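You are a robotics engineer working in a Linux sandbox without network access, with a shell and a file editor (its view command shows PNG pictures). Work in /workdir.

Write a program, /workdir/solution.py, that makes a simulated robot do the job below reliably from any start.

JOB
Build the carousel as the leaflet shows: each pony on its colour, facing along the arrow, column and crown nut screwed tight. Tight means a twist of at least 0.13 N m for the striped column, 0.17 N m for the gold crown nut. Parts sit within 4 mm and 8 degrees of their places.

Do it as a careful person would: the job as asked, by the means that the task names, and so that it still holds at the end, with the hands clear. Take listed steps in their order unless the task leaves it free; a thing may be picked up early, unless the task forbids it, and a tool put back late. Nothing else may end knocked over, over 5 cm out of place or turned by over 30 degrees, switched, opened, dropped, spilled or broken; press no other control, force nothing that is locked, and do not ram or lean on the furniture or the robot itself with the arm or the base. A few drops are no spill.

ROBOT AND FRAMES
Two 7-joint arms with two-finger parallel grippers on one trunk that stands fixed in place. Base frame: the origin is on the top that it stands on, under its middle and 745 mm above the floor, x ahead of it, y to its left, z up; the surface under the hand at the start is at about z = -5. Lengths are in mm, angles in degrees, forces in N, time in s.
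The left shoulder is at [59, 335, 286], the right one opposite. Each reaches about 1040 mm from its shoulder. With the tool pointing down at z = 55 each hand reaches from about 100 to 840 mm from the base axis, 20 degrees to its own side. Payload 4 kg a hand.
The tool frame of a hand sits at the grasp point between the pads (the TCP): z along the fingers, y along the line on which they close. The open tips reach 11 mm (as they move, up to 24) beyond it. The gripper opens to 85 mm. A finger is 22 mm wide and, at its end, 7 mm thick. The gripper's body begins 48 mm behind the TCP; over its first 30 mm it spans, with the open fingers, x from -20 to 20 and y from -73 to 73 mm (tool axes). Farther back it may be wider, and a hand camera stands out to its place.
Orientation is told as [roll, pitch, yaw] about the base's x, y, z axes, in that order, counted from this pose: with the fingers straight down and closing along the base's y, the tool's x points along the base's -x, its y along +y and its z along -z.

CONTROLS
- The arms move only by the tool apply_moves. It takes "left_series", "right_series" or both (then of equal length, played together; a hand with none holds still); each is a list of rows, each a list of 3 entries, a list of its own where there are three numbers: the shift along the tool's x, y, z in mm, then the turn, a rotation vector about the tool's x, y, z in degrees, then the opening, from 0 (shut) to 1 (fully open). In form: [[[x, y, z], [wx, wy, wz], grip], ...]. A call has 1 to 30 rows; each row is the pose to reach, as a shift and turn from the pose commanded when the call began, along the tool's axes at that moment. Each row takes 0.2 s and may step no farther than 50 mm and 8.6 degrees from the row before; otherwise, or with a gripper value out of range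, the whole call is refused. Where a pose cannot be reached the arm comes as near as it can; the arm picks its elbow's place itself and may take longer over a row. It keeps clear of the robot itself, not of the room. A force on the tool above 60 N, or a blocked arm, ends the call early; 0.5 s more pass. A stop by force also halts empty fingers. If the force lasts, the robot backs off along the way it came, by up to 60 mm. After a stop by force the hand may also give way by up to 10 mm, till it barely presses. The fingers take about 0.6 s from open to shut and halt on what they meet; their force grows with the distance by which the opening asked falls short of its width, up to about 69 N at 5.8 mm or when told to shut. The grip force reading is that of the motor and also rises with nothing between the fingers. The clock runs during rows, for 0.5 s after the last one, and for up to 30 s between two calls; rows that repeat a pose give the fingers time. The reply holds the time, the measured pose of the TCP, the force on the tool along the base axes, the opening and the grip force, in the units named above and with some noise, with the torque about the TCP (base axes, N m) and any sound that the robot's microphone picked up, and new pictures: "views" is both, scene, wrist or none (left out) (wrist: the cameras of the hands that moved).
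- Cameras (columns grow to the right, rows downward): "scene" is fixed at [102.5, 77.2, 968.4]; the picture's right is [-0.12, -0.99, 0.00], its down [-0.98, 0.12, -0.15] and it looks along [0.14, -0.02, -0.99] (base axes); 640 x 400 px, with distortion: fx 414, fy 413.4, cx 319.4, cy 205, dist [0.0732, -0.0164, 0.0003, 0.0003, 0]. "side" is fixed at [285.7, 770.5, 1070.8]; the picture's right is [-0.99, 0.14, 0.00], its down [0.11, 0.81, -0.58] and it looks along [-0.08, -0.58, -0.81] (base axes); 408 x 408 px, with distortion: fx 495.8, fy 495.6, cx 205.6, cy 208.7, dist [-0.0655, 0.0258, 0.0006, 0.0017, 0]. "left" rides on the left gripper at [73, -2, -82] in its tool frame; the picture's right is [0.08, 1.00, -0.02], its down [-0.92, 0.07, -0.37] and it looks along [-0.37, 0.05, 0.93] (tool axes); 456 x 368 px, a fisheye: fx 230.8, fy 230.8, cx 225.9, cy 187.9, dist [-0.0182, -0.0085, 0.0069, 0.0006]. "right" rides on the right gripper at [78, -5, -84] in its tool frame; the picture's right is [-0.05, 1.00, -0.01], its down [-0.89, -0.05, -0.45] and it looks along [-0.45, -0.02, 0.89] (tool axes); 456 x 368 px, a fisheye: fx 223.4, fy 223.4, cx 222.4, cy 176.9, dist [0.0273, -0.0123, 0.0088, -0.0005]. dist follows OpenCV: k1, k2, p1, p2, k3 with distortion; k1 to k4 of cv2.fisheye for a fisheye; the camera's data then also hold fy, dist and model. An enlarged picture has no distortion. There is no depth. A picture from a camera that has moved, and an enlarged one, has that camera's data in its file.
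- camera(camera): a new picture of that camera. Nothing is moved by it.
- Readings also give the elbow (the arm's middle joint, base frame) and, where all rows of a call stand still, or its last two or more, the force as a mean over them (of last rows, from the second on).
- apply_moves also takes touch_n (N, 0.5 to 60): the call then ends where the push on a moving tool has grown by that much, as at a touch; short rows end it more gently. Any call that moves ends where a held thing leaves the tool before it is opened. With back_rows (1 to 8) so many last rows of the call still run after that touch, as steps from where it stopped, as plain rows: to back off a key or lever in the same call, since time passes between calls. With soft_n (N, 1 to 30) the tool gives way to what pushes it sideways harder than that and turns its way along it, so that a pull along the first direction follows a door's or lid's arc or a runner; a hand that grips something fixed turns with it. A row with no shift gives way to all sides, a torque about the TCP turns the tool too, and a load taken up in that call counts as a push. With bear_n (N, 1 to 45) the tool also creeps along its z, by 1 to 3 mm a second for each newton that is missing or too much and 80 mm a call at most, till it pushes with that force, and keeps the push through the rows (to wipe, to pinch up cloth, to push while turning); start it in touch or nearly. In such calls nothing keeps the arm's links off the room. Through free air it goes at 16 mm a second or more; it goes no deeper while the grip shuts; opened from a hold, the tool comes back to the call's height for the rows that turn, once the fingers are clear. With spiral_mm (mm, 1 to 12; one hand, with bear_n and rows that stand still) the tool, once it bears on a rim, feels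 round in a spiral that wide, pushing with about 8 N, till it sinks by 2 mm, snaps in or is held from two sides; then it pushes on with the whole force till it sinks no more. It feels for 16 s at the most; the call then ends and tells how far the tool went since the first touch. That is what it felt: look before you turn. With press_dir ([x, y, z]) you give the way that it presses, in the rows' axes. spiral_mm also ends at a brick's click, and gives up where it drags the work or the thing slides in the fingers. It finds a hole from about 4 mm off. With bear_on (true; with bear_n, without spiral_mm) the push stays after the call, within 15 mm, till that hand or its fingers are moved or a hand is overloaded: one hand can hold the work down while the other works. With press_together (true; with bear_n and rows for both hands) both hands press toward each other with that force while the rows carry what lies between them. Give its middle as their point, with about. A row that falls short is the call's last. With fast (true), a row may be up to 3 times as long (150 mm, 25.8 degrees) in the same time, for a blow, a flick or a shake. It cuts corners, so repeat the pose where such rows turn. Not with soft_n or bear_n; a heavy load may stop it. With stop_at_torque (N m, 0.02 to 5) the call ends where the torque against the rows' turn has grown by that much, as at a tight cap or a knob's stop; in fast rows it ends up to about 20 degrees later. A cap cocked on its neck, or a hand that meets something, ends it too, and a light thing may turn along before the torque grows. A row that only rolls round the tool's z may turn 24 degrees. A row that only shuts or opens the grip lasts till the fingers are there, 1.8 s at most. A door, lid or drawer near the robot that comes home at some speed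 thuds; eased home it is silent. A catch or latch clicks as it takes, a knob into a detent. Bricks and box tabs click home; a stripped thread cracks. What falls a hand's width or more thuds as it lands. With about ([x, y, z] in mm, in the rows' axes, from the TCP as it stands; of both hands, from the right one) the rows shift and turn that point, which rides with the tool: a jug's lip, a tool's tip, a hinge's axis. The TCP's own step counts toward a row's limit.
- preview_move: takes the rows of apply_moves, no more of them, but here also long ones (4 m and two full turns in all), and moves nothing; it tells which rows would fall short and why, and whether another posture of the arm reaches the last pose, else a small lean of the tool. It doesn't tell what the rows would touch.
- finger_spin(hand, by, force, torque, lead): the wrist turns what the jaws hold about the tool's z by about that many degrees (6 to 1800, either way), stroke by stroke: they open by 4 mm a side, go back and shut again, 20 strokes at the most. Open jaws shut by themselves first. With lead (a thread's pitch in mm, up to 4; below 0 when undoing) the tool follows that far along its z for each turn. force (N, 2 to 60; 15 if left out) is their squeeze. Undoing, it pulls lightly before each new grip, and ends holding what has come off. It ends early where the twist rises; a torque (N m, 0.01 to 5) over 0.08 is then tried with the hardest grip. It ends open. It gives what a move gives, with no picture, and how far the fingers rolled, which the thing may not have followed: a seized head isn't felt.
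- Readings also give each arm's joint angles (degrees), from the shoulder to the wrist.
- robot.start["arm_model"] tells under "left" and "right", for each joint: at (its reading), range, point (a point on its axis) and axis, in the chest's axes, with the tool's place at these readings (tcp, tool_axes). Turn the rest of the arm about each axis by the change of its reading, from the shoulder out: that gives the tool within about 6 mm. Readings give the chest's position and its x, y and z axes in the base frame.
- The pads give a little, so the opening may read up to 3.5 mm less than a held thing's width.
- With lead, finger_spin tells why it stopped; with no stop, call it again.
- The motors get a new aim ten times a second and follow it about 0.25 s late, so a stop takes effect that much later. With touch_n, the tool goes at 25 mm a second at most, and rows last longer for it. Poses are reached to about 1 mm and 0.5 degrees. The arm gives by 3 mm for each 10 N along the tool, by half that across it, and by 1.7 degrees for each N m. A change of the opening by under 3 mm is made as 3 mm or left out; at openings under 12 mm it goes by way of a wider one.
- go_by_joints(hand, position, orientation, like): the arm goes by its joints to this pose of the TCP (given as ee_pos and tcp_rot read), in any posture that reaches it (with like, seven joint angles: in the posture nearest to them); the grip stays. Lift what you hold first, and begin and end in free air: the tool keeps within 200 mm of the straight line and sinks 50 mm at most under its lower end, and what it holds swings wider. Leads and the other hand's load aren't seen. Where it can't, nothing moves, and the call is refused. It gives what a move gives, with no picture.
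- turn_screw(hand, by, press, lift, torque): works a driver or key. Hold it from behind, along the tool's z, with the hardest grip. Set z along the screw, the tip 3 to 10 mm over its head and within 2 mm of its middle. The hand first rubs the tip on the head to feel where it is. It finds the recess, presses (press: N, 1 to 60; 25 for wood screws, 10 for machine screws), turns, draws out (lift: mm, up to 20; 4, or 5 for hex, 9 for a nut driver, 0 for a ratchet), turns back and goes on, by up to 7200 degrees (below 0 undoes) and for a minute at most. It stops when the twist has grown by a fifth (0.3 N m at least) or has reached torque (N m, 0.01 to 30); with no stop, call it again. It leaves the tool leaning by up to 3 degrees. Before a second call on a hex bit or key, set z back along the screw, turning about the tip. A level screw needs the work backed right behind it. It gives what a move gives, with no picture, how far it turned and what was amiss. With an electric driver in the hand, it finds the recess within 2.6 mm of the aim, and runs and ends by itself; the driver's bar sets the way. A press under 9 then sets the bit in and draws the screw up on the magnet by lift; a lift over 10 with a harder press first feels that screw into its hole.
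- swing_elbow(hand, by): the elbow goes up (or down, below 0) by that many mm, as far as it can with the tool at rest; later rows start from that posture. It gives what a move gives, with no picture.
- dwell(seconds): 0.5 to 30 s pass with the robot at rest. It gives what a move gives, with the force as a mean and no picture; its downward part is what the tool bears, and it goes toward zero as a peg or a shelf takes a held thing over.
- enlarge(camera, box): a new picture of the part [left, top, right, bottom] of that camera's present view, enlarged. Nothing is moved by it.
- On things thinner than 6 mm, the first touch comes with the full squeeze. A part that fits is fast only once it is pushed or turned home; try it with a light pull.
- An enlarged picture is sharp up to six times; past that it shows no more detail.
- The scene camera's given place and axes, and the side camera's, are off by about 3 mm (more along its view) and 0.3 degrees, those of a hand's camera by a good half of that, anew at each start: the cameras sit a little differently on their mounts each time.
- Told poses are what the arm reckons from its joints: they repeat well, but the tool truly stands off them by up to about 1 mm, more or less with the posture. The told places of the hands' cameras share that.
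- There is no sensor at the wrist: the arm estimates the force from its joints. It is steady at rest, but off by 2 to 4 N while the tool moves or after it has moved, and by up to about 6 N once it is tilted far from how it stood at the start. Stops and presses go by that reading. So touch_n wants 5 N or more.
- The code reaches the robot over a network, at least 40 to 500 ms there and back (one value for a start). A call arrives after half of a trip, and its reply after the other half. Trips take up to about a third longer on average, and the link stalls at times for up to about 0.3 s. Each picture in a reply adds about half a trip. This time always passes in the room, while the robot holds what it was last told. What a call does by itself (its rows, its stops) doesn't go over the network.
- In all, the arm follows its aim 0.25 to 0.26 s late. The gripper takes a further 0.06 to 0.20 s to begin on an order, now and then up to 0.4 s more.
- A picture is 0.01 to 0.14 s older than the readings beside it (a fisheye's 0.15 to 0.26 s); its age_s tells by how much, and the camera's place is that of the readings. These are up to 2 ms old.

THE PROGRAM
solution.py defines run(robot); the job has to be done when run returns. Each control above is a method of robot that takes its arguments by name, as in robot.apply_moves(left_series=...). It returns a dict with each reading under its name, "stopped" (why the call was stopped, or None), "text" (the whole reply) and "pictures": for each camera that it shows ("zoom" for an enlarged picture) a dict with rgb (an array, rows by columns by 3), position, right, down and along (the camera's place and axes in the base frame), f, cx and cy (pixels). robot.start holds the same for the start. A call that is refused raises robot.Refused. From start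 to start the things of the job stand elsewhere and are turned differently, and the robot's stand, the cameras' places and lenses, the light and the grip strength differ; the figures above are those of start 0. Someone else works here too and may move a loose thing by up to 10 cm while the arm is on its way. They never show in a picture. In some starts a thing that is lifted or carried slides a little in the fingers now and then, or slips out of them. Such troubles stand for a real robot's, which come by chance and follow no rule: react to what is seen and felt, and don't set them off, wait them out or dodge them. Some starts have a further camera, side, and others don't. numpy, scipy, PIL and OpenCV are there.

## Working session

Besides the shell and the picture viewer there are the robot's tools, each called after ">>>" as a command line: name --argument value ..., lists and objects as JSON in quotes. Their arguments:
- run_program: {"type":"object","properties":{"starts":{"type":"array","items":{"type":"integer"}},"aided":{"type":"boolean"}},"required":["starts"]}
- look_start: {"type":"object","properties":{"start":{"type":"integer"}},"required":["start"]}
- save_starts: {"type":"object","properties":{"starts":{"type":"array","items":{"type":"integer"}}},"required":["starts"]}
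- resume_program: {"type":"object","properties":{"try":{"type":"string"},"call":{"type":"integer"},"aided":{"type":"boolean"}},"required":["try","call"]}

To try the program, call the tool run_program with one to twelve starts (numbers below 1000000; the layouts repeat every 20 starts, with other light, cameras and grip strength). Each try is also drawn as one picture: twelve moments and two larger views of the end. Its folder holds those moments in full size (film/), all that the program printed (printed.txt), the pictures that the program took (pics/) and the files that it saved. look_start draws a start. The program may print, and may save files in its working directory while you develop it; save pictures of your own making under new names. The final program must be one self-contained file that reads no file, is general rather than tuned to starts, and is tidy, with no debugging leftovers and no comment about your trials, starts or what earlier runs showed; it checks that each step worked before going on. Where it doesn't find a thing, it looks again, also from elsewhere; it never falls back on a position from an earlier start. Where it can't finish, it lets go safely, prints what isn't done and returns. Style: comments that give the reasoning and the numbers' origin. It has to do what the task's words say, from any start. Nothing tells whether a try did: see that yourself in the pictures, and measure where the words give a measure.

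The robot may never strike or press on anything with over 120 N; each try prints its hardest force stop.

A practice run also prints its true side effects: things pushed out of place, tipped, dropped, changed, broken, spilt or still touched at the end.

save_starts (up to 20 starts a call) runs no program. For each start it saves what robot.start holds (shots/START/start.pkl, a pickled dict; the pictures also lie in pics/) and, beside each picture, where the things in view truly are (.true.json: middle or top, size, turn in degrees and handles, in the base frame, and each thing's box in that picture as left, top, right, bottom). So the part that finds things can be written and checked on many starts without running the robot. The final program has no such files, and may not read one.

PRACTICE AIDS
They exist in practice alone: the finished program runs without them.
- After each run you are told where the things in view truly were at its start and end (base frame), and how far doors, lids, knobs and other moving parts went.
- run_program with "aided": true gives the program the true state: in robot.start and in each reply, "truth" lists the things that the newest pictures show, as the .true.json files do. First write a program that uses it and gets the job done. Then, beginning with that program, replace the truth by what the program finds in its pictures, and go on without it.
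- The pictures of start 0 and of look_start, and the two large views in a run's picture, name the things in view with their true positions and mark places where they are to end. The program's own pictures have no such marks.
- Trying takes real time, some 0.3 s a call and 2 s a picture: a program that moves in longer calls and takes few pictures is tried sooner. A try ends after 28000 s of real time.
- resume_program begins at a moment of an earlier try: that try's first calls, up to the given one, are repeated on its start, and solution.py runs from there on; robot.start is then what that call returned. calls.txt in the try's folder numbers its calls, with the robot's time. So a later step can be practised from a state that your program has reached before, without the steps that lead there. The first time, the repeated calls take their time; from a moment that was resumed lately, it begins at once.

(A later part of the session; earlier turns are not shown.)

```bash
cd /workdir && sed -n 93,215p runs/016_start6/log.txt | grep -v "85.0 reads" | sed 's/  */ /g; s/\[ /[/g; s/ \]/]/g' | cut -c1-200
```

```text
[78 136.8] advance column
[78 136.8] measure column
[79 139.7] swing -> right [273.9 -145.2 216.9] yaw 90.0 lean 179.9 q [39. 3. -2. 122. 0. 55. 49.] like [41. 3. -0. 121. -0. 55. 49.]
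[84 144.2] fit#24 measure column m=0.69 moved [0. 0. 0.] [217.9 -149. -0.7] yaw -2.7 lean 0.0 | err [-0. 0. -0.3] yaw 15 tilt 0 age 0
[84 144.2] fit#25 measure board m=0.46 moved [-1.5 -0.5 0.] [315.1 -38. 0.8] yaw -100.1 lean 0.0 | err [1.1 1. 0.9] yaw -0 tilt 0 age 0
[84 144.2] measure -> True size [0.985 0.985 1.037]
[84 144.2] misfit -> column [125.7 -56.1 -31.2] yaw 97.2 lean 0.0
[84 144.2] plan -> right h81.5 tool [218. -149. 95.6] yaw 177.3 lean 180.0 to platform tool [294.8 -34.8 126.8] yaw 170.1 lean 180.0 cpu 26
[84 144.2] grasp 
[85 146.8] set_fingers -> right 46.0 reads 46.4 gf 0.0
[86 152.7] swing -> right [218.1 -149. 171.3] yaw 177.3 lean 179.9 q [43. 3. -6. 133. 0. 44. 128.] like [49. 3. 0. 133. -0. 44. 128.]
[88 153.9] fit#26 sight column m=0.79 moved [1.1 -0.4 0.1] [219.2 -149.4 -0.6] yaw -2.4 lean 0.1 | err [1.1 -0.4 -0.2] yaw 16 tilt 0 age 0
[88 153.9] fit#27 sight column m=0.79 moved [1.1 -0.4 0.1] [219.2 -149.4 -0.6] yaw -2.4 lean 0.1 | err [1.1 -0.4 -0.2] yaw 16 tilt 0 age 0
[89 155.3] slide {'touch_n': 7.0} left [-0.2 0. -0.2] [219.2 -149.4 171.4] yaw 177.7 lean 179.7 F [0.4 -1.5 1.7] T -0.13 w 46.4
[90 159.0] slide {'touch_n': 7.0} left [0.4 0. 0.1] [218.6 -149.4 98.6] yaw 177.5 lean 179.8 F [0.8 -0.6 1.6] T -0.06 w 46.4
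[92 161.5] set_fingers -> right 22.5 reads 27.9 gf 29.1
[92 161.5] put 
[96 171.1] fit#28 aim column m=0.14 moved [0. -0.2 -0.2] [295.2 -35.5 52.6] yaw -9.9 lean 0.8 | err [-1.7 -4.1 5.] yaw 8 tilt 15 age 0
[96 171.1] fit#29 aim column m=0.15 moved [0.3 -0.4 0.6] [299.3 -36.2 45.4] yaw -12.7 lean 0.7 | err [2.5 -5. -2.1] yaw 5 tilt 15 age 0
[96 171.1] fit#30 aim platform m=0.90 moved [0.5 -0.7 0.1] [295.3 -35.5 22.9] yaw -100.2 lean 0.0 | err [1.3 -0.5 1.7] yaw -0 tilt 0 age 0
[96 171.1] fit#31 aim platform m=0.90 moved [0.5 1.8 0.1] [295.3 -35.5 22.9] yaw -100.2 lean 0.0 | err [1.3 -0.5 1.7] yaw -0 tilt 0 age 0
[97 173.1] slide {'touch_n': 7.0} left [0.2 0.5 0.6] [294.8 -36. 135.8] yaw 169.8 lean 179.6 F [-0.1 -1.1 0.1] T -0.19 w 27.5
[98 174.1] slide {'touch_n': 7.0} left [-0.3 0.1 -0.8] [295.3 -35.6 135.7] yaw 169.4 lean 179.6 F [-0.3 -1.1 0.] T -0.19 w 27.5
[99 175.0] slide {'touch_n': 7.0} left [-0.4 -0.5 0.6] [295.4 -35. 132.8] yaw 169.9 lean 179.6 F [0.3 -0.6 0.7] T -0.19 w 27.5
[100 178.3] stopped: stopped in row 13 (right hand): the force on the tool changed by as much as was asked; the commanded pose now 
[100 178.3] slide {'touch_n': 7.0} left [0.1 -0.2 -13.4] [294.9 -35.3 126.2] yaw 169.8 lean 179.6 F [1. -0.4 0.] T -0.21 w 27.5
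[100 178.3] screw 
[101 180.3] bear_n 6 43 [294.8, -35.1, 126.0] [0.3, 0.5, 3.9] q7 81.70 T -0.14
[102 182.1] bear_n 6 43 [294.9, -33.5, 126.0] [-0.5, 1.8, 4.7] q7 44.90 T -0.10
[103 184.0] bear_n 6 43 [296.8, -32.5, 125.9] [0.2, 1.8, 8.8] q7 8.60 T -0.17
[104 185.8] bear_n 6 43 [296.6, -34.2, 126.2] [0.8, 0.2, 6.5] q7 -27.80 T -0.22
[105 187.7] bear_n 6 43 [296.5, -35.0, 126.1] [2.7, -1.6, 5.0] q7 -63.80 T -0.02
[105 187.7] release 
[108 190.9] set_fingers -> right 46.0 reads 46.4 gf 0.1
[110 195.9] set_fingers -> right 22.5 reads 22.5 gf 0.1
[110 195.9] withdraw 
[111 197.3] set_fingers -> right 46.0 reads 46.4 gf 0.1
[112 199.0] !! the fingers missed the column
[112 199.0] measure platform
[114 203.9] swing -> right [306.8 -45.9 212.6] yaw 154.5 lean 169.8 q [20. 29. -44. 97. 19. 73. 86.] like [20. 29. -44. 97. 19. 73. 86.]
[115 206.7] swing -> right [381.6 -45. 239.7] yaw 134.8 lean 179.8 q [41. 20. -1. 95. 1. 65. 93.] like [42. 20. 0. 95. -0. 65. 93.]
[115 206.7] swing -> right [381.6 -45. 239.7] yaw 134.8 lean 179.8 q [41. 20. -1. 95. 1. 65. 93.] like [42. 20. 0. 95. -0. 65. 93.]
[122 221.9] fit#32 measure platform m=0.71 moved [-0. 0. -0.] [295.2 -35.4 23.] yaw -100.1 lean 0.1 | err [1.2 0.6 1.7] yaw -0 tilt 0 age 0
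[122 221.9] fit#33 measure board m=0.45 moved [0.6 -0.1 0.] [315.6 -38.1 0.8] yaw -100.1 lean 0.0 | err [1.6 0.9 0.9] yaw -0 tilt 0 age 0
[122 221.9] measure -> True size [0.984 0.984 1.037]
[122 221.9] advance column
[122 221.9] measure column
[128 229.8] fit#34 measure column m=0.06 moved [0.7 0.1 1.7] [310.7 -34.3 22.7] yaw 134.3 lean 7.7 | err [79.5 -141.4 78.4] yaw 38 tilt 86 age 0
[128 229.8] spot -> column m=0.15 [411.4 -22.6 10.6] yaw -72.9 lean 87.4| err [122.1 -156.4 0.6] yaw -169 tilt 86 age 0
[128 229.8] fit#35 measure column m=0.06 moved [-0.5 0.5 0.1] [412.6 -22.6 9.5] yaw -74.3 lean 95.3 | err [121.1 -155.3 -9.9] yaw -170 tilt 86 age 0
[128 229.8] spot -> column m=0.10 [297.2 -30.6 18.8] yaw 66.2 lean 95.7| err [133.6 -171.7 -0.9] yaw -30 tilt 86 age 0
[128 229.8] fit#36 measure column m=0.08 moved [-0.8 -3.6 -0.7] [297.9 -31.8 17.9] yaw 63.9 lean 93.7 | err [132.2 -174.9 0.6] yaw -32 tilt 86 age 0
[128 229.8] measure -> False size [0.984 0.984 1.037]
[130 235.0] spot -> column m=0.36 [172.6 114.1 11.3] yaw 91.5 lean 88.9| err [15. 1.9 -0.5] yaw -4 tilt 86 age 0
[131 240.1] swing -> right [421.2 -358.5 322.8] yaw 82.6 lean 179.6 q [-4. 8. 0. 96. 0. 77. 87.] like [-6. 8. -2. 95. 1. 77. 86.]
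[132 243.3] swing -> right [199.7 -572.1 380.6] yaw 30.0 lean 179.9 q [-55. -5. 5. 98. 0. 87. 90.] like [-60. -5. 0. 98. -0. 87. 90.]
[132 243.3] swing -> right [199.7 -572.1 380.6] yaw 30.0 lean 179.9 q [-55. -5. 5. 98. 0. 87. 90.] like [-60. -5. 0. 98. -0. 87. 90.]
[138 243.3] spot -> column m=0.59 [151.8 109.4 12.2] yaw 91.8 lean 88.3| err [-5.8 -2.5 1.3] yaw -4 tilt 86 age 0
[138 243.3] measure column
[139 256.1] swing -> left [204.9 169.9 173.6] yaw -0.3 lean 179.8 q [14. 0. -33. 135. 0. 45. -47.] like [48. -1. 0. 136. 0. 45. -48.]
[145 262.0] fit#37 measure column m=0.57 moved [-0. 0. -0.] [157.6 113. 7.7] yaw 91.3 lean 86.1 | err [-0.2 0.6 -0.7] yaw -5 tilt 86 age 0
[145 262.0] spot -> column m=0.39 [250.9 115.6 15.1] yaw -88.7 lean 93.4| err [-41.4 0.1 -1.9] yaw 175 tilt 86 age 0
[145 262.0] fit#38 measure column m=0.37 moved [-0. 0.1 -0.1] [250.7 115.3 13.6] yaw -88.5 lean 93.4 | err [-42.2 -0.4 -3.4] yaw 175 tilt 86 age 0
[145 262.0] spot -> column m=0.58 [157.6 113.1 7.6] yaw 91.3 lean 86.0| err [-0.1 0.6 -0.7] yaw -5 tilt 86 age 0
[145 262.0] fit#39 measure column m=0.57 moved [-0. -0. -0.] [157.6 113. 7.7] yaw 91.3 lean 86.1 | err [-0.2 0.6 -0.7] yaw -5 tilt 86 age 0
[145 262.0] fit#40 measure board m=0.61 moved [-1.3 -1.2 0.] [313.7 -39.2 0.8] yaw -99.9 lean 0.0 | err [-0.3 -0.2 0.9] yaw 0 tilt 0 age 0
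[145 262.0] measure -> True size [0.984 0.984 1.036]
[145 262.0] misfit -> column [-121.9 -161.6 -22.9] yaw -168.5 lean 86.1
[145 262.0] plan -> None
[145 262.0] plan -> left h55 tool [216.3 114.4 28.7] yaw 1.4 lean 173.9 to board tool [224.9 66. 60.7] yaw -9.5 lean 100.0 cpu 41
[145 262.0] grasp 
[146 268.0] set_fingers -> left 40.0 reads 39.7 gf 0.0
[149 273.2] fit#41 sight column m=0.48 moved [-0.5 -0.1 0.] [157.1 112.9 7.5] yaw 91.4 lean 85.9 | err [-0.7 0.5 -0.7] yaw -5 tilt 86 age 0
[149 273.2] fit#42 sight column m=0.48 moved [1.7 -0.1 0.] [157.1 112.9 7.5] yaw 91.4 lean 85.9 | err [-0.7 0.5 -0.7] yaw -5 tilt 86 age 0
[150 275.2] slide {'touch_n': 7.0} left [0.1 -0.7 0.3] [215.6 115. 50.3] yaw 1.3 lean 173.8 F [0.9 0.9 1.5] T 0.08 w 39.7
[151 276.8] slide {'touch_n': 7.0} left [-0.6 0.5 0.5] [216.3 113.8 31.1] yaw 1.4 lean 174.3 F [0.2 1.8 0.2] T 0.16 w 39.7
[153 279.0] set_fingers -> left 16.6 reads 23.1 gf 39.0
[153 279.0] put 
[154 280.8] plan -> left h55 tool [215.9 113.4 54.5] yaw 1.1 lean 174.1 to board tool [224.1 66.1 61.] yaw -9.5 lean 100.0 cpu 42
[154 280.8] put 
[155 283.2] plan -> left h55 tool [215.6 114.4 79.6] yaw 1.3 lean 174.1 to board tool [276. -152.6 61.] yaw -9.5 lean 100.0 cpu 42
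[155 283.2] put 
[156 285.6] plan -> left h55 tool [215.9 114. 104.8] yaw 1.3 lean 174.1 to board tool [418.3 44.5 61.] yaw 80.5 lean 100.0 cpu 43
[156 285.6] put 
[158 290.2] stopped: stopped in row 9 (left hand): the force on the tool changed by as much as was asked; the commanded pose now li
[158 290.2] slide {'touch_n': 7.0} left [-0.4 0.3 -95.7] [216.3 113.8 95.7] yaw 1.3 lean 174.1 F [2.1 1.2 0.6] T 0.09 w 23.1
[158 290.2] withdraw 
[158 290.2] release 
[159 291.4] set_fingers -> left 40.0 reads 39.9 gf 0.1
[159 291.4] set_fingers -> left 40.0 reads 39.9 gf 0.1
[160 292.9] !! no clear way for the left hand
[160 292.9] measure platform
[167 300.8] fit#43 measure platform m=0.92 moved [0. -0. 0.] [294.2 -35.3 23.2] yaw -99.9 lean 0.1 | err [0.2 0.7 2.] yaw 0 tilt 0 age 0
[167 300.8] fit#44 measure board m=0.72 moved [0.8 -0.2 0.] [314.5 -39.4 0.8] yaw -99.8 lean 0.0 | err [0.5 -0.4 0.9] yaw 0 tilt 0 age 0
[167 300.8] measure -> True size [0.982 0.982 1.036]
[167 300.8] advance column
[167 300.8] measure column
[168 304.0] swing -> left [210.9 51.8 179.9] yaw -0.0 lean 179.7 q [60. 11. -2. 121. 1. 48. -62.] like [62. 11. 0. 121. 0. 48. -62.]
[173 308.5] fit#45 measure column m=0.06 moved [-0.5 -0.7 -2.5] [171.2 96.5 52.7] yaw 92.5 lean 73.0 | err [-24.7 22. 57.7] yaw -159 tilt 89 age 0
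[173 308.5] spot -> column m=0.64 [192.8 96.7 13.1] yaw 73.0 lean 89.6| err [-0.8 0.1 -0.4] yaw -179 tilt 89 age 0
[173 308.5] fit#46 measure column m=0.62 moved [-0. -0. -0.1] [192.6 96.8 12.6] yaw 73.0 lean 89.4 | err [-0.8 0.1 -0.6] yaw -179 tilt 89 age 0
[173 308.5] spot -> column m=0.61 [192.9 97.2 13.5] yaw 72.8 lean 89.8| err [-0.8 0.3 -0.2] yaw -179 tilt 89 age 0
[173 308.5] fit#47 measure column m=0.61 moved [-0. -0.1 -0.1] [192.6 96.8 12.6] yaw 72.9 lean 89.4 | err [-0.8 0.1 -0.7] yaw -179 tilt 89 age 0
[173 308.5] fit#48 measure board m=0.59 moved [-0.5 0.2 0.] [313.2 -39. 0.8] yaw -99.8 lean 0.0 | err [-0.8 -0. 0.9] yaw 0 tilt 0 age 0
[173 308.5] measure -> True size [0.982 0.982 1.038]
[173 308.5] misfit -> column [-112.7 -122.7 -18.3] yaw 172.9 lean 89.4
[173 308.5] plan -> None
[173 308.5] plan -> None
[173 308.5] plan -> None
[173 308.5] !! no hand gets at the column
[173 308.5] measure platform
```

```bash
cd /workdir && sed -n 57,200p runs/016_start19/log.txt | grep -vE "85.0 reads|measure board" | sed 's/  */ /g; s/\[ /[/g; s/ \]/]/g' | cut -c1-175
```

```text
[50 108.7] set_upright None
[50 108.7] measure nut
[51 116.2] swing -> right [184.4 -61.6 115.1] yaw 134.8 lean 179.8 q [61. 17. -4. 130. 2. 33. 68.] like [65. 17. 0. 130. 0. 33. 70.]
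[56 120.2] fit#7 measure nut m=0.14 moved [0.1 -0.3 -0.2] [235.5 -7.1 13.4] yaw -81.7 lean 89.5 | err [121.7 90.6 1.5] yaw 46 tilt 87 age 0
[56 120.2] spot -> nut m=0.49 [235.2 -4.8 23.] yaw -83.9 lean 115.2| err [122.8 93.4 4.2] yaw 44 tilt 87 age 0
[56 120.2] fit#8 measure nut m=0.34 moved [0.6 0. -0.5] [236. -4.3 23.7] yaw -82.1 lean 120.9 | err [124.5 93.5 3.5] yaw 46 tilt 87 age 0
[56 120.2] spot -> nut m=0.02 [225. -14.2 16.7] yaw -90.4 lean 90.3| err [111. 85.9 4.6] yaw 38 tilt 87 age 0
[56 120.2] fit#9 measure nut m=0.37 moved [-0.1 -0.1 0.1] [227. -4.6 26.6] yaw -79.4 lean 88.9 | err [113.3 92.5 14.9] yaw 49 tilt 87 age 0
[56 120.2] measure -> False size [0.951 0.951 1.]
[58 122.2] spot -> nut m=0.72 [90.4 -109.4 14.4] yaw 139.2 lean 88.8| err [2.9 2.7 2.8] yaw -93 tilt 87 age 0
[58 122.2] measure nut
[64 137.7] fit#10 measure nut m=0.72 moved [0.1 -0.1 -0.2] [88.2 -114.6 10.3] yaw 141.5 lean 88.1 | err [0.2 -2. -1.2] yaw -91 tilt 87 age 0
[64 137.7] measure -> True size [0.951 0.951 1.]
[64 137.7] misfit -> nut [-136.6 207.4 -46.6] yaw 117.4 lean 88.2
[64 137.7] plan -> None
[64 137.7] plan -> right h11 tool [96.6 -104. 28.5] yaw 51.5 lean 171.9 to board tool [342.1 -106.2 27.9] yaw 120.7 lean 122.0 cpu 35
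[64 137.7] grasp 
[65 140.1] set_fingers -> right 39.0 reads 39.2 gf 0.0
[66 144.5] swing -> right [96.5 -104. 96.] yaw 51.3 lean 171.9 q [76. 18. 0. 136. -6. 33. -19.] like [76. 18. 0. 136. -6. 33. -19.]
[69 147.4] fit#12 sight nut m=0.59 moved [-1.4 0.3 -0.] [86.9 -114.3 10.2] yaw 141.6 lean 87.8 | err [-1.2 -1.7 -1.2] yaw -90 tilt 87 age 0
[69 147.4] fit#13 sight nut m=0.59 moved [0.9 0.4 -0.1] [86.9 -114.2 10.2] yaw 141.3 lean 87.9 | err [-1.1 -1.7 -1.2] yaw -91 tilt 87 age 0
[70 149.1] slide {'touch_n': 7.0} left [0.3 -0. 0.3] [94.9 -103.7 49.1] yaw 51.8 lean 171.9 F [1.3 0.3 0.1] T 0.03 w 39.2
[71 150.5] slide {'touch_n': 7.0} left [-0.5 0.3 0.2] [95.7 -104. 31.2] yaw 51.8 lean 172.4 F [0.9 0.5 0.1] T 0.08 w 39.2
[73 152.5] set_fingers -> right 18.7 reads 25.6 gf 35.0
[73 152.5] put 
[76 155.4] plan -> right h11 tool [95.8 -103.2 106.1] yaw 51.3 lean 172.4 to board tool [314.6 62.8 28.2] yaw 120.5 lean 121.8 cpu 36
[76 155.4] put 
[79 159.0] plan -> right h11 tool [95.6 -103.5 196.6] yaw 51.3 lean 172.5 to board tool [342. -106.2 28.2] yaw 120.5 lean 121.8 cpu 36
[79 159.0] put 
[81 161.2] plan -> right h11 tool [95.7 -103.8 221.] yaw 51.3 lean 172.5 to board tool [314.6 62.8 28.2] yaw 120.5 lean 121.8 cpu 37
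[81 161.2] put 
[84 173.4] stopped: stopped in row 28 (right hand): the force on the tool changed by as much as was asked; the commanded pose now 
[84 173.4] slide {'touch_n': 7.0} left [0.6 0.1 -25.3] [95. -103.7 25.3] yaw 51.3 lean 172.4 F [0.3 0.2 -0.2] T 0.12 w 25.6
[84 173.4] withdraw 
[84 173.4] release 
[85 174.4] set_fingers -> right 39.0 reads 39.6 gf 0.1
[85 174.4] set_fingers -> right 39.0 reads 39.6 gf 0.1
[86 176.1] !! it found no way there; nothing moved
[86 176.1] measure platform
[88 178.7] swing -> right [169.3 -24.1 121.6] yaw 45.1 lean 179.7 q [69. 19. -1. 124. 0. 37. -25.] like [70. 19. -0. 124. 0. 37. -25.]
[94 184.2] fit#14 measure platform m=0.89 moved [-0. 0. -0.] [224.1 -57.7 25.3] yaw -80.9 lean 0.2 | err [-2. -0.7 0.2] yaw 0 tilt 0 age 0
[94 184.2] measure -> True size [0.952 0.952 1.]
[94 184.2] set_upright None
[94 184.2] measure nut
[95 191.9] swing -> right [128.7 -46.8 155.7] yaw -44.7 lean 179.8 q [76. 11. -0. 127. 0. 42. -121.] like [76. 11. -0. 127. -0. 42. -121.]
[100 199.7] fit#16 measure nut m=0.74 moved [-0. 0. -0.] [87.6 -111.9 10.8] yaw 141.0 lean 88.0 | err [-0.4 0.6 -0.6] yaw -90 tilt 87 age 0
[100 199.7] measure -> True size [0.952 0.952 1.]
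[100 199.7] misfit -> nut [-136.1 210.2 -46.] yaw 117.0 lean 88.1
[100 199.7] plan -> None
[100 199.7] plan -> left h11 tool [96. -101.3 29.] yaw 51.3 lean 172.0 to board tool [315.9 63. 27.9] yaw 120.4 lean 122.0 cpu 39
[100 199.7] grasp 
[101 202.4] set_fingers -> left 39.0 reads 38.8 gf 0.1
[102 209.0] swing -> right [310.4 -252.1 256.] yaw -7.2 lean 179.6 q [17. -3. -0. 119. 0. 63. -24.] like [13. -2. -4. 119. 0. 63. -24.]
[103 215.6] swing -> right [199.6 -572. 380.5] yaw 30.0 lean 179.6 q [-56. -5. 4. 98. 0. 87. 90.] like [-60. -5. -0. 98. 0. 87. 90.]
[103 215.6] swing -> right [199.6 -572. 380.5] yaw 30.0 lean 179.6 q [-56. -5. 4. 98. 0. 87. 90.] like [-60. -5. -0. 98. 0. 87. 90.]
[104 221.8] swing -> left [427.9 236.8 259.] yaw 8.9 lean 175.6 q [12. 11. 1. 104. -4. 63. -18.] like [14. 11. 3. 104. -5. 63. -18.]
[105 228.0] swing -> left [96.4 -101.2 126.6] yaw 51.2 lean 172.1 q [82. 26. 2. 110. -11. 38. -124.] like [81. 26. 0. 110. -10. 38. -125.]
[105 228.0] swing -> left [96.4 -101.2 126.6] yaw 51.2 lean 172.1 q [82. 26. 2. 110. -11. 38. -124.] like [81. 26. 0. 110. -10. 38. -125.]
[108 232.1] fit#18 sight nut m=0.65 moved [-0.6 -2.8 -0.] [86.8 -114.5 10.8] yaw 140.3 lean 87.9 | err [-1. -2.2 -0.6] yaw -91 tilt 87 age 0
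[108 232.1] fit#19 sight nut m=0.64 moved [-0.6 -0.6 -0.1] [86.8 -114.6 10.7] yaw 140.6 lean 87.8 | err [-1.1 -2.2 -0.7] yaw -90 tilt 87 age 0
[109 233.8] slide {'touch_n': 7.0} left [0.1 0.3 -0.] [95.3 -104.4 50.] yaw 50.6 lean 172.1 F [1.3 -0.4 -2.3] T -0.13 w 38.8
[110 235.2] slide {'touch_n': 7.0} left [0.1 -0.5 -0.1] [95.3 -103.6 32.1] yaw 50.7 lean 172.1 F [3.2 1.3 0.5] T -0.18 w 38.8
[112 237.3] set_fingers -> left 18.7 reads 25.6 gf 34.9
[112 237.3] put 
[115 245.2] swing -> left [316. 62.6 106.3] yaw 120.6 lean 122.2 q [62. 66. 24. 64. -6. 109. -160.] like [61. 67. 22. 63. -5. 109. -161.]
[118 249.3] fit#20 aim nut m=0.61 moved [0.3 -0.4 0.1] [310.2 73.6 25.3] yaw -155.4 lean 19.7 | err [1.3 -0.9 -2.7] yaw -95 tilt 22 age 0
[118 249.3] fit#21 aim nut m=0.45 moved [0.5 -0.8 -0.3] [309.2 74.5 18.7] yaw -155.9 lean 24.4 | err [-0.1 1.3 -9.7] yaw -96 tilt 22 age 0
[119 250.8] slide {'touch_n': 7.0} left [-0.4 0.4 -0.4] [316. 62.7 35.5] yaw 118.8 lean 124.2 F [3.9 4.2 2.7] T 0.70 w 25.6
[120 251.6] slide {'touch_n': 7.0} left [1. -0.1 0.9] [314.6 63.2 32.7] yaw 118.8 lean 124.2 F [3.1 3.2 3.3] T 0.59 w 25.6
[121 252.4] slide {'touch_n': 7.0} left [-0.3 -0.3 -1.] [315.9 63.4 33.1] yaw 118.8 lean 124.2 F [1.8 3.8 2.2] T 0.45 w 25.6
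[122 255.0] stopped: stopped in row 10 (left hand): the force on the tool changed by as much as was asked; the commanded pose now l
[122 255.0] slide {'touch_n': 7.0} left [-0.7 0. -12.] [316.3 63.1 27.1] yaw 118.8 lean 124.2 F [1.2 5.5 5.3] T 0.60 w 25.6
[122 255.0] withdraw 
[122 255.0] release 
[125 257.8] set_fingers -> left 39.0 reads 38.8 gf 0.0
[125 257.8] set_fingers -> left 39.0 reads 38.8 gf 0.0
[126 259.3] set_upright None
[126 259.3] measure nut
[127 260.7] EXTRA left hand out of reach, approached as far as the arm can row 3 (row 3: joint 6 at its end (1 is at the shoulder); short by 18.0 mm and 1.0 degrees)
[127 260.7] !! the left hand fell short
[127 260.7] measure platform
[128 275.8] swing -> left [233.5 6.9 119.4] yaw 179.9 lean 179.7 q [62. 24. 0. 117. 0. 40. 118.] like [62. 23. 0. 117. -0. 39. 118.]
[133 279.4] fit#22 calibrate pads m=0.72 moved [2.8 0.4 -1.5] [235.4 7.2 118.9] yaw 179.9 lean 179.7 
[133 279.4] calibrate -> left [1.8 -0.4 -0.5] 0.72
[138 287.5] fit#23 measure platform m=0.89 moved [0. 0. -0.] [226.9 -57.1 25.8] yaw -80.8 lean 0.2 | err [0.9 -0.1 0.7] yaw 0 tilt 0 age 0
[138 287.5] measure -> True size [0.954 0.954 1.]
[138 287.5] set_upright None
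[138 287.5] measure nut
[144 294.5] fit#25 measure nut m=0.56 moved [-0.2 -0.2 0.5] [314.4 70.9 4.4] yaw -155.6 lean 12.4 | err [0.2 0. -0.] yaw -97 tilt 0 age 0
[144 294.5] spot -> nut m=0.75 [312.5 71.8 3.7] yaw -0.2 lean 2.2| err [1. -0.5 -0.4] yaw 59 tilt 0 age 0
[144 294.5] fit#26 measure nut m=0.68 moved [-0. 0. 0.] [312.6 71.8 3.3] yaw 0.0 lean 2.1 | err [1.1 -0.4 -0.7] yaw 59 tilt 0 age 0
[144 294.5] measure -> True size [0.954 0.954 1.]
[144 294.5] advance column
[144 294.5] measure column
[146 301.5] swing -> left [199.9 572.3 380.5] yaw -30.0 lean 179.7 q [-57. -5. 3. 98. 0. 87. 90.] like [-60. -5. 0. 98. -0. 87. 90.]
[147 305.9] swing -> right [218.4 -250.6 220.6] yaw 44.9 lean 179.9 q [26. -12. -0. 134. -0. 58. 19.] like [27. -12. 0. 134. 0. 58. 18.]
[152 310.1] fit#28 measure column m=0.76 moved [0. -0. -0.] [185.6 -208.6 5.] yaw 3.4 lean 0.1 | err [-1.3 -0.5 0.3] yaw 148 tilt 0 age 0
[152 310.1] measure -> True size [0.954 0.954 0.974]
[152 310.1] misfit -> column [142.9 -65. -28.] yaw 84.2 lean 0.1
[152 310.1] plan -> left h81.5 tool [185.8 -208.5 96.2] yaw 33.4 lean 179.9 to platform tool [226.9 -57.1 124.2] yaw 39.2 lean 180.0 cpu 42
[152 310.1] grasp 
[153 312.3] set_fingers -> left 46.0 reads 46.0 gf 0.0
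[154 318.1] swing -> right [199.7 -572.1 379.7] yaw 30.3 lean 179.7 q [-57. -5. 3. 98. 0. 87. 90.] like [-60. -5. -0. 98. 0. 87. 90.]
[155 324.0] swing -> left [480.4 265.6 332.1] yaw 1.4 lean 179.9 q [9. 16. 0. 83. -0. 81. -10.] like [10. 16. 2. 83. -0. 81. -10.]
[156 329.9] swing -> left [185.4 -208.8 231.4] yaw 33.4 lean 179.8 q [77. 36. 0. 69. -0. 75. -110.] like [77. 36. 0. 69. -0. 75. -110.]
[156 329.9] swing -> left [185.4 -208.8 231.4] yaw 33.4 lean 179.8 q [77. 36. 0. 69. -0. 75. -110.] like [77. 36. 0. 69. -0. 75. -110.]
[159 334.1] fit#30 sight column m=0.83 moved [0.9 -0. 0.] [186.5 -208.6 5.] yaw 3.8 lean 0.1 | err [-0.4 -0.5 0.4] yaw 149 tilt 0 age 0
[159 334.1] fit#31 sight column m=0.83 moved [-1.3 0. 0.1] [186.5 -208.6 5.] yaw 3.8 lean 0.1 | err [-0.4 -0.5 0.4] yaw 149 tilt 0 age 0
[160 335.3] slide {'touch_n': 7.0} left [-0.5 -0. -0.8] [187.3 -208.4 172.5] yaw 33.9 lean 179.6 F [0.8 0.5 -2.9] T 0.03 w 46.0
[161 338.9] slide {'touch_n': 7.0} left [-0. -0.5 0.3] [186.7 -208. 98.9] yaw 33.8 lean 179.8 F [1.2 -0.8 0.1] T -0.02 w 46.0
[163 341.5] set_fingers -> left 21.6 reads 27.2 gf 21.2
[163 341.5] put 
[167 351.2] fit#32 aim column m=0.73 moved [0.3 1. -0.4] [227. -56.7 54.3] yaw 12.2 lean 0.0 | err [-1. -0.7 -0.4] yaw 152 tilt 0 age 0
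[167 351.2] fit#33 aim column m=0.73 moved [-1.4 -0.3 1.3] [226.9 -56.8 54.] yaw 12.2 lean 0.0 | err [-1.1 -0.8 -0.7] yaw 152 tilt 0 age 0
[167 351.2] fit#34 aim platform m=0.92 moved [-2.1 -0.5 -0.] [224.7 -57.6 25.8] yaw -80.8 lean 0.0 | err [-1.3 -0.6 0.8] yaw 0 tilt 0 age 0
[167 351.2] fit#35 aim platform m=0.92 moved [0.4 -0.5 -0.] [224.7 -57.6 25.8] yaw -80.8 lean 0.0 | err [-1.3 -0.6 0.8] yaw 0 tilt 0 age 0
[170 353.8] fit#36 aim column m=0.73 moved [0.4 -0.3 0.2] [224.9 -58. 54.4] yaw 9.0 lean 0.1 | err [0. -0.9 -0.3] yaw 152 tilt 0 age 0
[170 353.8] fit#37 aim column m=0.72 moved [-1.1 -1.3 0.6] [225. -58. 54.8] yaw 8.4 lean 0.3 | err [0.2 -0.8 0.2] yaw 151 tilt 0 age 0
[170 353.8] fit#38 aim platform m=0.91 moved [0.1 -0.3 0.2] [224.8 -57.9 25.9] yaw -80.8 lean 0.0 | err [-1.2 -0.9 0.9] yaw 0 tilt 0 age 0
[170 353.8] fit#39 aim platform m=0.91 moved [0.1 -0.3 0.2] [224.8 -57.9 25.9] yaw -80.8 lean 0.0 | err [-1.2 -0.9 0.9] yaw 0 tilt 0 age 0
[171 355.5] slide {'touch_n': 7.0} left [-0.5 -0.1 -0.6] [224.4 -58.4 134.2] yaw 36.6 lean 179.7 F [3.6 0.4 -2.6] T -0.10 w 27.2
[172 356.4] slide {'touch_n': 7.0} left [-0.4 -0.5 0.5] [224.3 -58. 131.6] yaw 36.1 lean 179.7 F [2.6 1.1 -0.5] T -0.13 w 27.2
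[173 357.2] slide {'touch_n': 7.0} left [0.7 0.9 0.3] [223.2 -59.4 130.3] yaw 36.1 lean 179.2 F [3.1 0.1 -0.8] T -0.03 w 27.2
[174 359.6] stopped: stopped in row 9 (left hand): the force on the tool changed by as much as was asked; the commanded pose now li
```

```bash
cd /workdir && sed -n 200,383p runs/016_start19/log.txt | grep -A1 "stopped:" | grep slide | sed 's/  */ /g; s/\[ /[/g; s/ \]/]/g; s/slide {.*} left \[[^]]*\]//' | cut -c1-120 | awk 'NR<=10 || NR>=32'; sed -n 368,383p runs/016_start19/log.txt | cut -c1-140 | grep bear; ls runs/016_start19 | grep -v "^f[0-9]"; grep -n "no way\|efus" runs/016_start19/calls.txt | cut -c1-400 | head
```

```text
[174 359.6]  [223.9 -58.3 126.2] yaw 36.1 lean 179.3 F [1.4 2.7 1.] T -0.04 w 27.2
[179 364.8]  [224.8 -58.6 129.6] yaw 36.7 lean 179.5 F [2.5 -0.4 0.9] T 0.07 w 27.2
[184 369.8]  [224.3 -57.9 129.5] yaw 36.2 lean 179.5 F [2.2 1.5 -1.4] T -0.06 w 27.2
[189 374.9]  [223.3 -57.5 129.5] yaw 36.2 lean 179.1 F [2. -0.6 0.9] T -0.04 w 27.2
[194 379.9]  [223. -58.6 129.3] yaw 36.2 lean 179.5 F [1.3 2.2 1.] T -0.02 w 27.2
[199 384.7]  [222.8 -59.4 129.5] yaw 36.2 lean 179.1 F [2. -0.1 -0.6] T 0.02 w 27.2
[204 389.9]  [224.2 -60.1 129.6] yaw 36.1 lean 179.3 F [3. -0.3 -2.1] T 0.09 w 27.2
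[209 395.3]  [226. -58.9 129.7] yaw 36.5 lean 179.5 F [2.2 0.2 -1.4] T 0.02 w 27.2
[214 400.4]  [225.8 -57.7 129.7] yaw 36.5 lean 179.4 F [0.2 1.1 0.7] T 0.03 w 27.2
[219 405.2]  [225. -57.3 129.6] yaw 36.5 lean 179.5 F [3.7 1.1 0.2] T -0.06 w 27.2
[329 517.4]  [222.1 -61.4 129.7] yaw 36.3 lean 179.0 F [3.8 0.6 -0.2] T -0.08 w 27.2
[334 522.5]  [222.4 -62.2 129.6] yaw 36.3 lean 179.6 F [2.5 1.6 0.8] T -0.11 w 27.2
[339 527.9]  [224. -61.9 129.5] yaw 36.3 lean 179.6 F [1.6 1.1 -0.3] T -0.12 w 27.2
[344 535.3]  [225.4 -61. 118.] yaw 36.3 lean 179.4 F [3.4 2.5 -0.2] T -0.01 w 27.2
[ 345  537.1]   bear_n 6 43 [226.3, -61.1, 117.6] [2.4, 0.4, 4.4] q7 -66.20 T -0.11
[ 346  538.8]   bear_n 6 43 [227.0, -60.8, 117.2] [1.6, 0.4, 7.5] q7 -32.10 T 0.02
[ 347  540.5]   bear_n 6 43 [227.2, -61.8, 116.9] [3.2, 0.6, 7.7] q7 2.60 T -0.05
[ 348  542.3]   bear_n 6 43 [227.7, -62.2, 116.9] [3.2, -0.6, 4.4] q7 37.70 T 0.11
[ 349  544.0]   bear_n 6 43 [226.6, -63.0, 117.1] [2.3, -0.6, 6.9] q7 72.80 T 0.03
calls.txt
dump.pkl
film
film.png
log.txt
pics
printed.txt
solution.py
```

```bash
cd /workdir && grep -nE "!!|advance|set_upright" runs/016_start18/log.txt | cut -c1-100 | head -12; awk '/set_upright/{c++} c>=1' runs/016_start18/log.txt | grep -vE "85.0 reads|measure board|spot ->" | sed 's/  */ /g; s/\[ /[/g; s/ \]/]/g' | cut -c1-260 | head -50
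```

```text
75:[  39  114.5] set_upright None
111:[  61  169.2] !! the left hand fell short
114:[  62  171.0] !! the left hand fell short
117:[  63  171.9] !! the left hand fell short
120:[  64  172.8] !! the left hand fell short
123:[  65  173.8] !! the left hand fell short
124:[  65  173.8] advance column
127:[  66  174.7] !! the left hand fell short
130:[  67  175.7] !! the left hand fell short
133:[  68  176.6] !! the left hand fell short
136:[  69  177.5] !! the left hand fell short
139:[  70  178.5] !! the left hand fell short
[39 114.5] set_upright None
[39 114.5] measure nut
[40 118.9] swing -> left [139.7 -49. 106.1] yaw -0.2 lean 179.8 q [78. 27. 0. 114. 0. 39. -78.] like [78. 27. 0. 114. 0. 39. -78.]
[45 126.6] fit#7 measure nut m=0.68 moved [-0.1 -0. -0.1] [44.3 -97.7 4.] yaw -18.5 lean 89.8 | err [0.3 0.1 0.1] yaw -90 tilt 89 age 0
[45 126.6] measure -> True size [0.977 0.977 1.]
[45 126.6] misfit -> nut [-106.1 278.7 -47.3] yaw -66.4 lean 90.3
[45 126.6] plan -> None
[45 126.6] plan -> left h11 tool [38.9 -113.9 20.9] yaw -108.6 lean 160.2 to board tool [372.6 -313.3 24.6] yaw -107.5 lean 132.0 cpu 72
[45 126.6] grasp 
[46 128.8] set_fingers -> left 39.0 reads 39.7 gf 0.1
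[47 133.1] swing -> left [39.1 -114.3 59.] yaw -108.6 lean 160.2 q [76. 55. -36. 83. 32. 73. -12.] like [75. 54. -38. 84. 32. 74. -13.]
[49 134.2] fit#9 sight nut m=0.71 moved [-0.2 0.9 0.1] [44.2 -96.8 4.1] yaw -18.8 lean 90.0 | err [0.1 1. 0.2] yaw -90 tilt 89 age 0
[49 134.2] fit#10 sight nut m=0.71 moved [-0.2 0.9 0.1] [44.2 -96.8 4.1] yaw -18.8 lean 90.0 | err [0.1 1. 0.2] yaw -90 tilt 89 age 0
[50 135.8] slide {'touch_n': 7.0} left [-0.3 0.1 -0.4] [39. -113.1 42.4] yaw -108.5 lean 160.1 F [0.5 1.7 0.6] T 0.08 w 39.7
[51 137.2] slide {'touch_n': 7.0} left [0.7 -0.3 0.5] [38. -112.7 23.5] yaw -109.0 lean 160.1 F [0.3 1.6 2.] T 0.08 w 39.7
[53 139.2] set_fingers -> left 19.4 reads 26.4 gf 47.0
[53 139.2] put 
[55 145.0] EXTRA left hand out of reach, approached as far as the arm can row 14 (row 14: the arm would meet the other arm; short by 9.0 mm and 0.0 degrees)
[55 145.0] plan -> left h11 tool [37.7 -114.4 362.5] yaw -109.0 lean 159.8 to board tool [358.9 78.5 24.7] yaw 72.1 lean 131.7 cpu 72
[55 145.0] put 
[56 149.1] EXTRA left hand out of reach, approached as far as the arm can row 3 (row 3: the arm would meet the other arm; short by 5.0 mm and 0.0 degrees)
[56 149.1] plan -> left h11 tool [37.6 -114.5 372.8] yaw -109.0 lean 159.8 to board tool [358.9 78.5 24.7] yaw 72.1 lean 131.7 cpu 73
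[56 149.1] put 
[57 150.3] EXTRA left hand out of reach, approached as far as the arm can row 1 (row 1: the arm would meet the other arm; short by 5.0 mm and 0.0 degrees)
[57 150.3] plan -> left h11 tool [37.7 -114.5 372.9] yaw -109.0 lean 159.8 to board tool [358.9 78.5 24.7] yaw 72.1 lean 131.7 cpu 73
[57 150.3] put 
[58 151.5] EXTRA left hand out of reach, approached as far as the arm can row 1 (row 1: the arm would meet the other arm; short by 5.0 mm and 0.0 degrees)
[59 166.7] stopped: stopped in row 30 (left hand): the force on the tool changed by as much as was asked; the commanded pose now l
[59 166.7] slide {'touch_n': 7.0} left [1.2 0.9 -18.6] [36.5 -115.4 18.6] yaw -109.1 lean 159.8 F [1.9 2.5 1.6] T 0.17 w 26.4
[59 166.7] withdraw 
[59 166.7] release 
[60 167.6] set_fingers -> left 39.0 reads 39.1 gf 0.1
[60 167.6] set_fingers -> left 39.0 reads 39.1 gf 0.1
[61 169.2] !! the left hand fell short
[61 169.2] measure platform
[62 171.0] EXTRA left hand out of reach, approached as far as the arm can row 5 (row 5: the arm would meet the other arm; short by 12.0 mm and 0.0 degrees)
[62 171.0] !! the left hand fell short
[62 171.0] measure platform
[63 171.9] EXTRA left hand out of reach, approached as far as the arm can row 1 (row 1: the arm would meet the other arm; short by 22.0 mm and 0.0 degrees)
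[63 171.9] !! the left hand fell short
[63 171.9] measure platform
[64 172.8] EXTRA left hand out of reach, approached as far as the arm can row 1 (row 1: the arm would meet the other arm; short by 24.0 mm and 0.0 degrees)
[64 172.8] !! the left hand fell short
[64 172.8] measure platform
[65 173.8] EXTRA left hand out of reach, approached as far as the arm can row 1 (row 1: the arm would meet the other arm; short by 22.0 mm and 0.0 degrees)
[65 173.8] !! the left hand fell short
[65 173.8] advance column
[65 173.8] measure column
[66 174.7] EXTRA left hand out of reach, approached as far as the arm can row 1 (row 1: the arm would meet the other arm; short by 21.0 mm and 0.0 degrees)
[66 174.7] !! the left hand fell short
```

```bash
cd /workdir && awk '/advance pennant/{c++} c>=1' runs/016_start3/log.txt | grep -vE "reads|measure board|spot ->|swing|measure ->|measure [a-z]*$|stopped:|withdraw|release" | sed 's/  */ /g; s/\[ /[/g; s/ \]/]/g; s/slide {.*} left/sl/' | cut -c1-170 | head -75
```

```text
[469 770.3] advance pennant
[476 781.1] fit#108 measure pennant m=0.71 moved [-0. 0. -0.] [288.7 357.5 -7.4] yaw -53.1 lean 80.1 | err [-1.3 -0.6 0.8] yaw 1 tilt 81 age 0
[476 781.1] misfit -> pennant [-344.8 37.6 -166.2] yaw 34.5 lean 80.1
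[476 781.1] plan -> right h53 tool [238.3 319.6 21.8] yaw -143.1 lean 134.9 to nut tool [282.9 7.6 226.] yaw 167.5 lean 145.0 cpu 52
[476 781.1] grasp 
[484 808.5] fit#110 sight pennant m=0.50 moved [-0.4 -0.7 -0.] [288.6 356.7 -7.3] yaw -53.9 lean 79.9 | err [-1.7 -1.3 0.8] yaw 0 tilt 81 age 0
[484 808.5] fit#111 sight pennant m=0.50 moved [1.6 1.4 0.] [288.4 356.5 -7.4] yaw -53.9 lean 79.7 | err [-1.9 -1.4 0.8] yaw 0 tilt 81 age 0
[485 810.2] sl [-0.2 -0.5 0.6] [238.3 319.5 41.3] yaw -145.0 lean 135.2 F [-0.3 -0.9 0.4] T 0.14 w 19.2
[486 811.5] sl [-0.6 0.6 -0.4] [238.7 318.4 25.6] yaw -145.5 lean 135.1 F [-0.5 1. 0.4] T -0.12 w 19.2
[487 813.7] sl [0.4 -1.1 -1.5] [237.7 320.1 21.7] yaw -145.1 lean 135.1 F [-0.9 -0.8 2.] T 0.04 w 19.2
[488 814.8] put 
[495 828.4] fit#112 aim pennant m=0.75 moved [-2.6 -1. 0.8] [262.3 8.7 192.2] yaw -108.2 lean 4.0 | err [-1.9 -2.5 3.2] yaw 3 tilt 5 age 0
[495 828.4] fit#113 aim pennant m=0.68 moved [0.6 -2. 0.6] [265.8 7.4 181.6] yaw -109.1 lean 4.9 | err [-1. -3. -7.5] yaw 2 tilt 5 age 0
[495 828.4] fit#114 aim nut m=0.44 moved [1.6 -0.1 -0.] [267. 11.3 141.5] yaw -87.9 lean 0.0 | err [0. 0.3 -2.1] yaw -157 tilt 0 age 0
[495 828.4] fit#115 aim nut m=0.44 moved [1.6 -0.1 -0.] [267. 11.3 141.5] yaw -87.9 lean 0.0 | err [0. 0.3 -2.1] yaw -157 tilt 0 age 0
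[498 830.4] fit#116 aim pennant m=0.76 moved [-0.3 -0.3 0.] [268. 10.2 192.3] yaw -103.4 lean 0.9 | err [-2. -3.5 3.7] yaw 2 tilt 8 age 0
[498 830.4] fit#117 aim pennant m=0.67 moved [-0.3 -0.2 0.3] [267.8 10.7 185.3] yaw -103.1 lean 0.6 | err [-1.8 -3.1 -3.2] yaw 2 tilt 8 age 0
[498 830.4] fit#118 aim nut m=0.55 moved [-0.1 -0.4 0.] [266.9 10.9 141.5] yaw -87.7 lean 0.0 | err [-0.1 -0.1 -2.1] yaw -157 tilt 0 age 0
[498 830.4] fit#119 aim nut m=0.55 moved [-0.1 -0.4 0.] [266.9 10.9 141.5] yaw -87.7 lean 0.0 | err [-0.1 -0.1 -2.1] yaw -157 tilt 0 age 0
[499 831.7] sl [0.4 -0.2 0.6] [284. 8.8 247.4] yaw 175.9 lean 146.3 F [-0.6 -1.2 1.2] T -0.14 w 11.2
[500 832.5] sl [0.5 -0. -0.4] [283.9 8.6 246.9] yaw 176.0 lean 146.8 F [-0.5 -1.4 1.2] T -0.17 w 11.2
[501 833.2] sl [-1.2 0.9 -0.] [285.6 7.7 245.] yaw 176.0 lean 146.8 F [-1. -1.2 1.5] T -0.15 w 11.2
[502 839.8] sl [0.1 -0.3 -0.3] [284.3 8.9 212.6] yaw 176.3 lean 146.5 F [0.1 -1.1 0.9] T -0.06 w 10.4
[502 839.8] plan -> right h53 tool [284.3 8.9 212.6] yaw 176.3 lean 146.5 to board tool [370.5 216.4 64.9] yaw 132.8 lean 146.6 cpu 53
[502 839.8] put 
[505 844.4] EXTRA heard thud
[505 844.4] EXTRA stopped (right hand) the held thing left the tool; the commanded pose is now the measured one
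[505 844.4] SOUND heard: thud
[505 844.4] plan -> right h53 tool [331.7 135.1 178.] yaw 153.8 lean 146.7 to board tool [362.2 212.7 64.9] yaw 102.8 lean 146.6 cpu 53
[505 844.4] plan -> right h53 tool [331.7 135.1 178.] yaw 153.8 lean 146.7 to board tool [362.2 212.7 64.9] yaw 102.8 lean 146.6 cpu 53
[507 847.0] !! nothing bears the pennant
[514 859.3] fit#120 measure canopy m=0.69 moved [-0. 0. 0.] [266.7 10.6 97.5] yaw -87.7 lean 0.3 | err [-0.3 -0.3 -0.4] yaw -180 tilt 0 age 0
[514 859.3] advance pennant
[522 875.0] fit#122 measure pennant m=0.05 moved [0.6 0.2 0.6] [328. 154.9 104.1] yaw -126.5 lean 5.3 | err [39.6 7.2 133.9] yaw 121 tilt 87 age 0
[522 875.0] fit#123 measure pennant m=0.85 moved [0. -0. 0.] [258.8 113. 0.1] yaw 114.0 lean 88.8 | err [-1.2 -0.2 -0.8] yaw 1 tilt 87 age 0
[522 875.0] misfit -> pennant [-102.6 -3.7 -160.] yaw -158.3 lean 88.8
[522 875.0] plan -> left h53 tool [308.9 135.5 23.6] yaw 24.2 lean 161.2 to nut tool [283.7 25. 215.6] yaw -139.8 lean 110.0 cpu 57
[522 875.0] grasp 
[527 883.9] fit#125 sight pennant m=0.76 moved [0.8 -0.2 -0.] [259.4 112.9 -0.4] yaw 113.6 lean 87.9 | err [-0.4 -0.5 -0.8] yaw 1 tilt 87 age 0
[527 883.9] fit#126 sight pennant m=0.76 moved [0.8 -0.2 -0.] [259.4 112.9 -0.4] yaw 113.6 lean 87.9 | err [-0.4 -0.5 -0.8] yaw 1 tilt 87 age 0
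[528 885.4] sl [0.1 0.1 0.2] [309.3 134.9 43.4] yaw 23.8 lean 161.9 F [-0.5 0.2 0.9] T -0.08 w 18.9
[529 886.8] sl [0.5 0.3 0.4] [308.9 134.7 26.5] yaw 23.8 lean 161.9 F [-0.5 1. -0.4] T 0.12 w 18.9
[530 888.7] sl [-0.5 0.4 -1.8] [309.9 134.6 23.7] yaw 24.3 lean 162.4 F [-0.3 0.9 5.7] T 0.10 w 19.2
[531 889.7] put 
[534 893.9] plan -> left h53 tool [310.9 135.7 257.7] yaw 24.2 lean 162.5 to board tool [362.4 207.5 53.8] yaw 101.9 lean 109.7 cpu 57
[534 893.9] put 
[536 897.2] EXTRA heard thud
[536 897.2] EXTRA stopped (left hand) the held thing left the tool; the commanded pose is now the measured one
[536 897.2] SOUND heard: thud
[536 897.2] plan -> left h53 tool [312.6 138.2 273.3] yaw 27.0 lean 164.2 to board tool [362.4 207.5 53.8] yaw 101.9 lean 109.7 cpu 57
[536 897.2] plan -> left h53 tool [312.6 138.2 273.3] yaw 27.0 lean 164.2 to board tool [362.4 207.5 53.8] yaw 101.9 lean 109.7 cpu 57
[538 899.8] !! it found no way there; nothing moved
[546 916.0] fit#127 measure canopy m=0.67 moved [-0. -0. -0.] [266.6 10.8 97.4] yaw -87.6 lean 0.4 | err [-0.4 -0. -0.5] yaw -180 tilt 0 age 0
[546 916.0] advance pennant
[552 922.3] fit#129 measure pennant m=0.12 moved [-0.3 -1. -0.9] [273.3 97.5 244.4] yaw 128.3 lean 97.6 | err [66.1 9.8 240.3] yaw -110 tilt 87 age 0
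[552 922.3] fit#130 measure pennant m=0.61 moved [0. 0. 0.2] [204.5 139.1 -1.3] yaw -122.5 lean 88.8 | err [-0. -1.8 -1.3] yaw -1 tilt 87 age 0
[552 922.3] fit#131 measure pennant m=0.15 moved [-0.3 -0.1 0.1] [312.4 -111.4 43.3] yaw -77.7 lean 84.4 | err [61.4 -244. 47.1] yaw 44 tilt 87 age 0
[552 922.3] misfit -> pennant [-130.8 -56.6 -161.3] yaw -34.9 lean 88.8
[552 922.3] plan -> None
[552 922.3] plan -> None
[552 922.3] plan -> None
[552 922.3] !! no hand gets at the pennant
[558 935.6] fit#133 measure canopy m=0.67 moved [0. 0. 0.] [266.1 10.8 97.4] yaw -87.6 lean 0.4 | err [-0.8 -0. -0.5] yaw -180 tilt 0 age 0
[558 935.6] advance pennant
[564 943.2] fit#135 measure pennant m=0.85 moved [-0. -0. -0.] [203.9 140.9 -1.2] yaw -122.1 lean 87.3 | err [-0.5 0.1 -0.4] yaw -0 tilt 87 age 0
[564 943.2] misfit -> pennant [-132.6 -56.6 -161.3] yaw -34.5 lean 87.3
[564 943.2] plan -> None
[564 943.2] plan -> None
[564 943.2] plan -> right h53 tool [245.4 114.5 22.8] yaw -32.4 lean 147.7 to board tool [379.6 -171.5 24.6] yaw -58.6 lean 147.7 cpu 65
[564 943.2] grasp 
[571 969.9] fit#137 sight pennant m=0.81 moved [1. 0.2 0.] [204.8 141. -1.1] yaw -121.8 lean 87.6 | err [0.5 0.3 -0.4] yaw 0 tilt 87 age 0
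[571 969.9] fit#138 sight pennant m=0.81 moved [1. 0.2 0.] [204.8 141. -1.1] yaw -121.8 lean 87.6 | err [0.5 0.3 -0.4] yaw 0 tilt 87 age 0
[572 971.4] sl [-0.5 -0.1 0.9] [247. 114.9 41.6] yaw -32.2 lean 147.7 F [-0.2 1. 0.8] T 0.04 w 18.9
[573 972.8] sl [0.1 -0.7 -0.8] [246.4 115.5 26.6] yaw -32.4 lean 148.1 F [-0.1 0.8 2.] T -0.03 w 18.9
[574 975.1] sl [0. -0.2 -1.8] [246.5 115. 22.6] yaw -32.5 lean 148.2 F [-0.3 1.3 5.3] T 0.00 w 18.9
```

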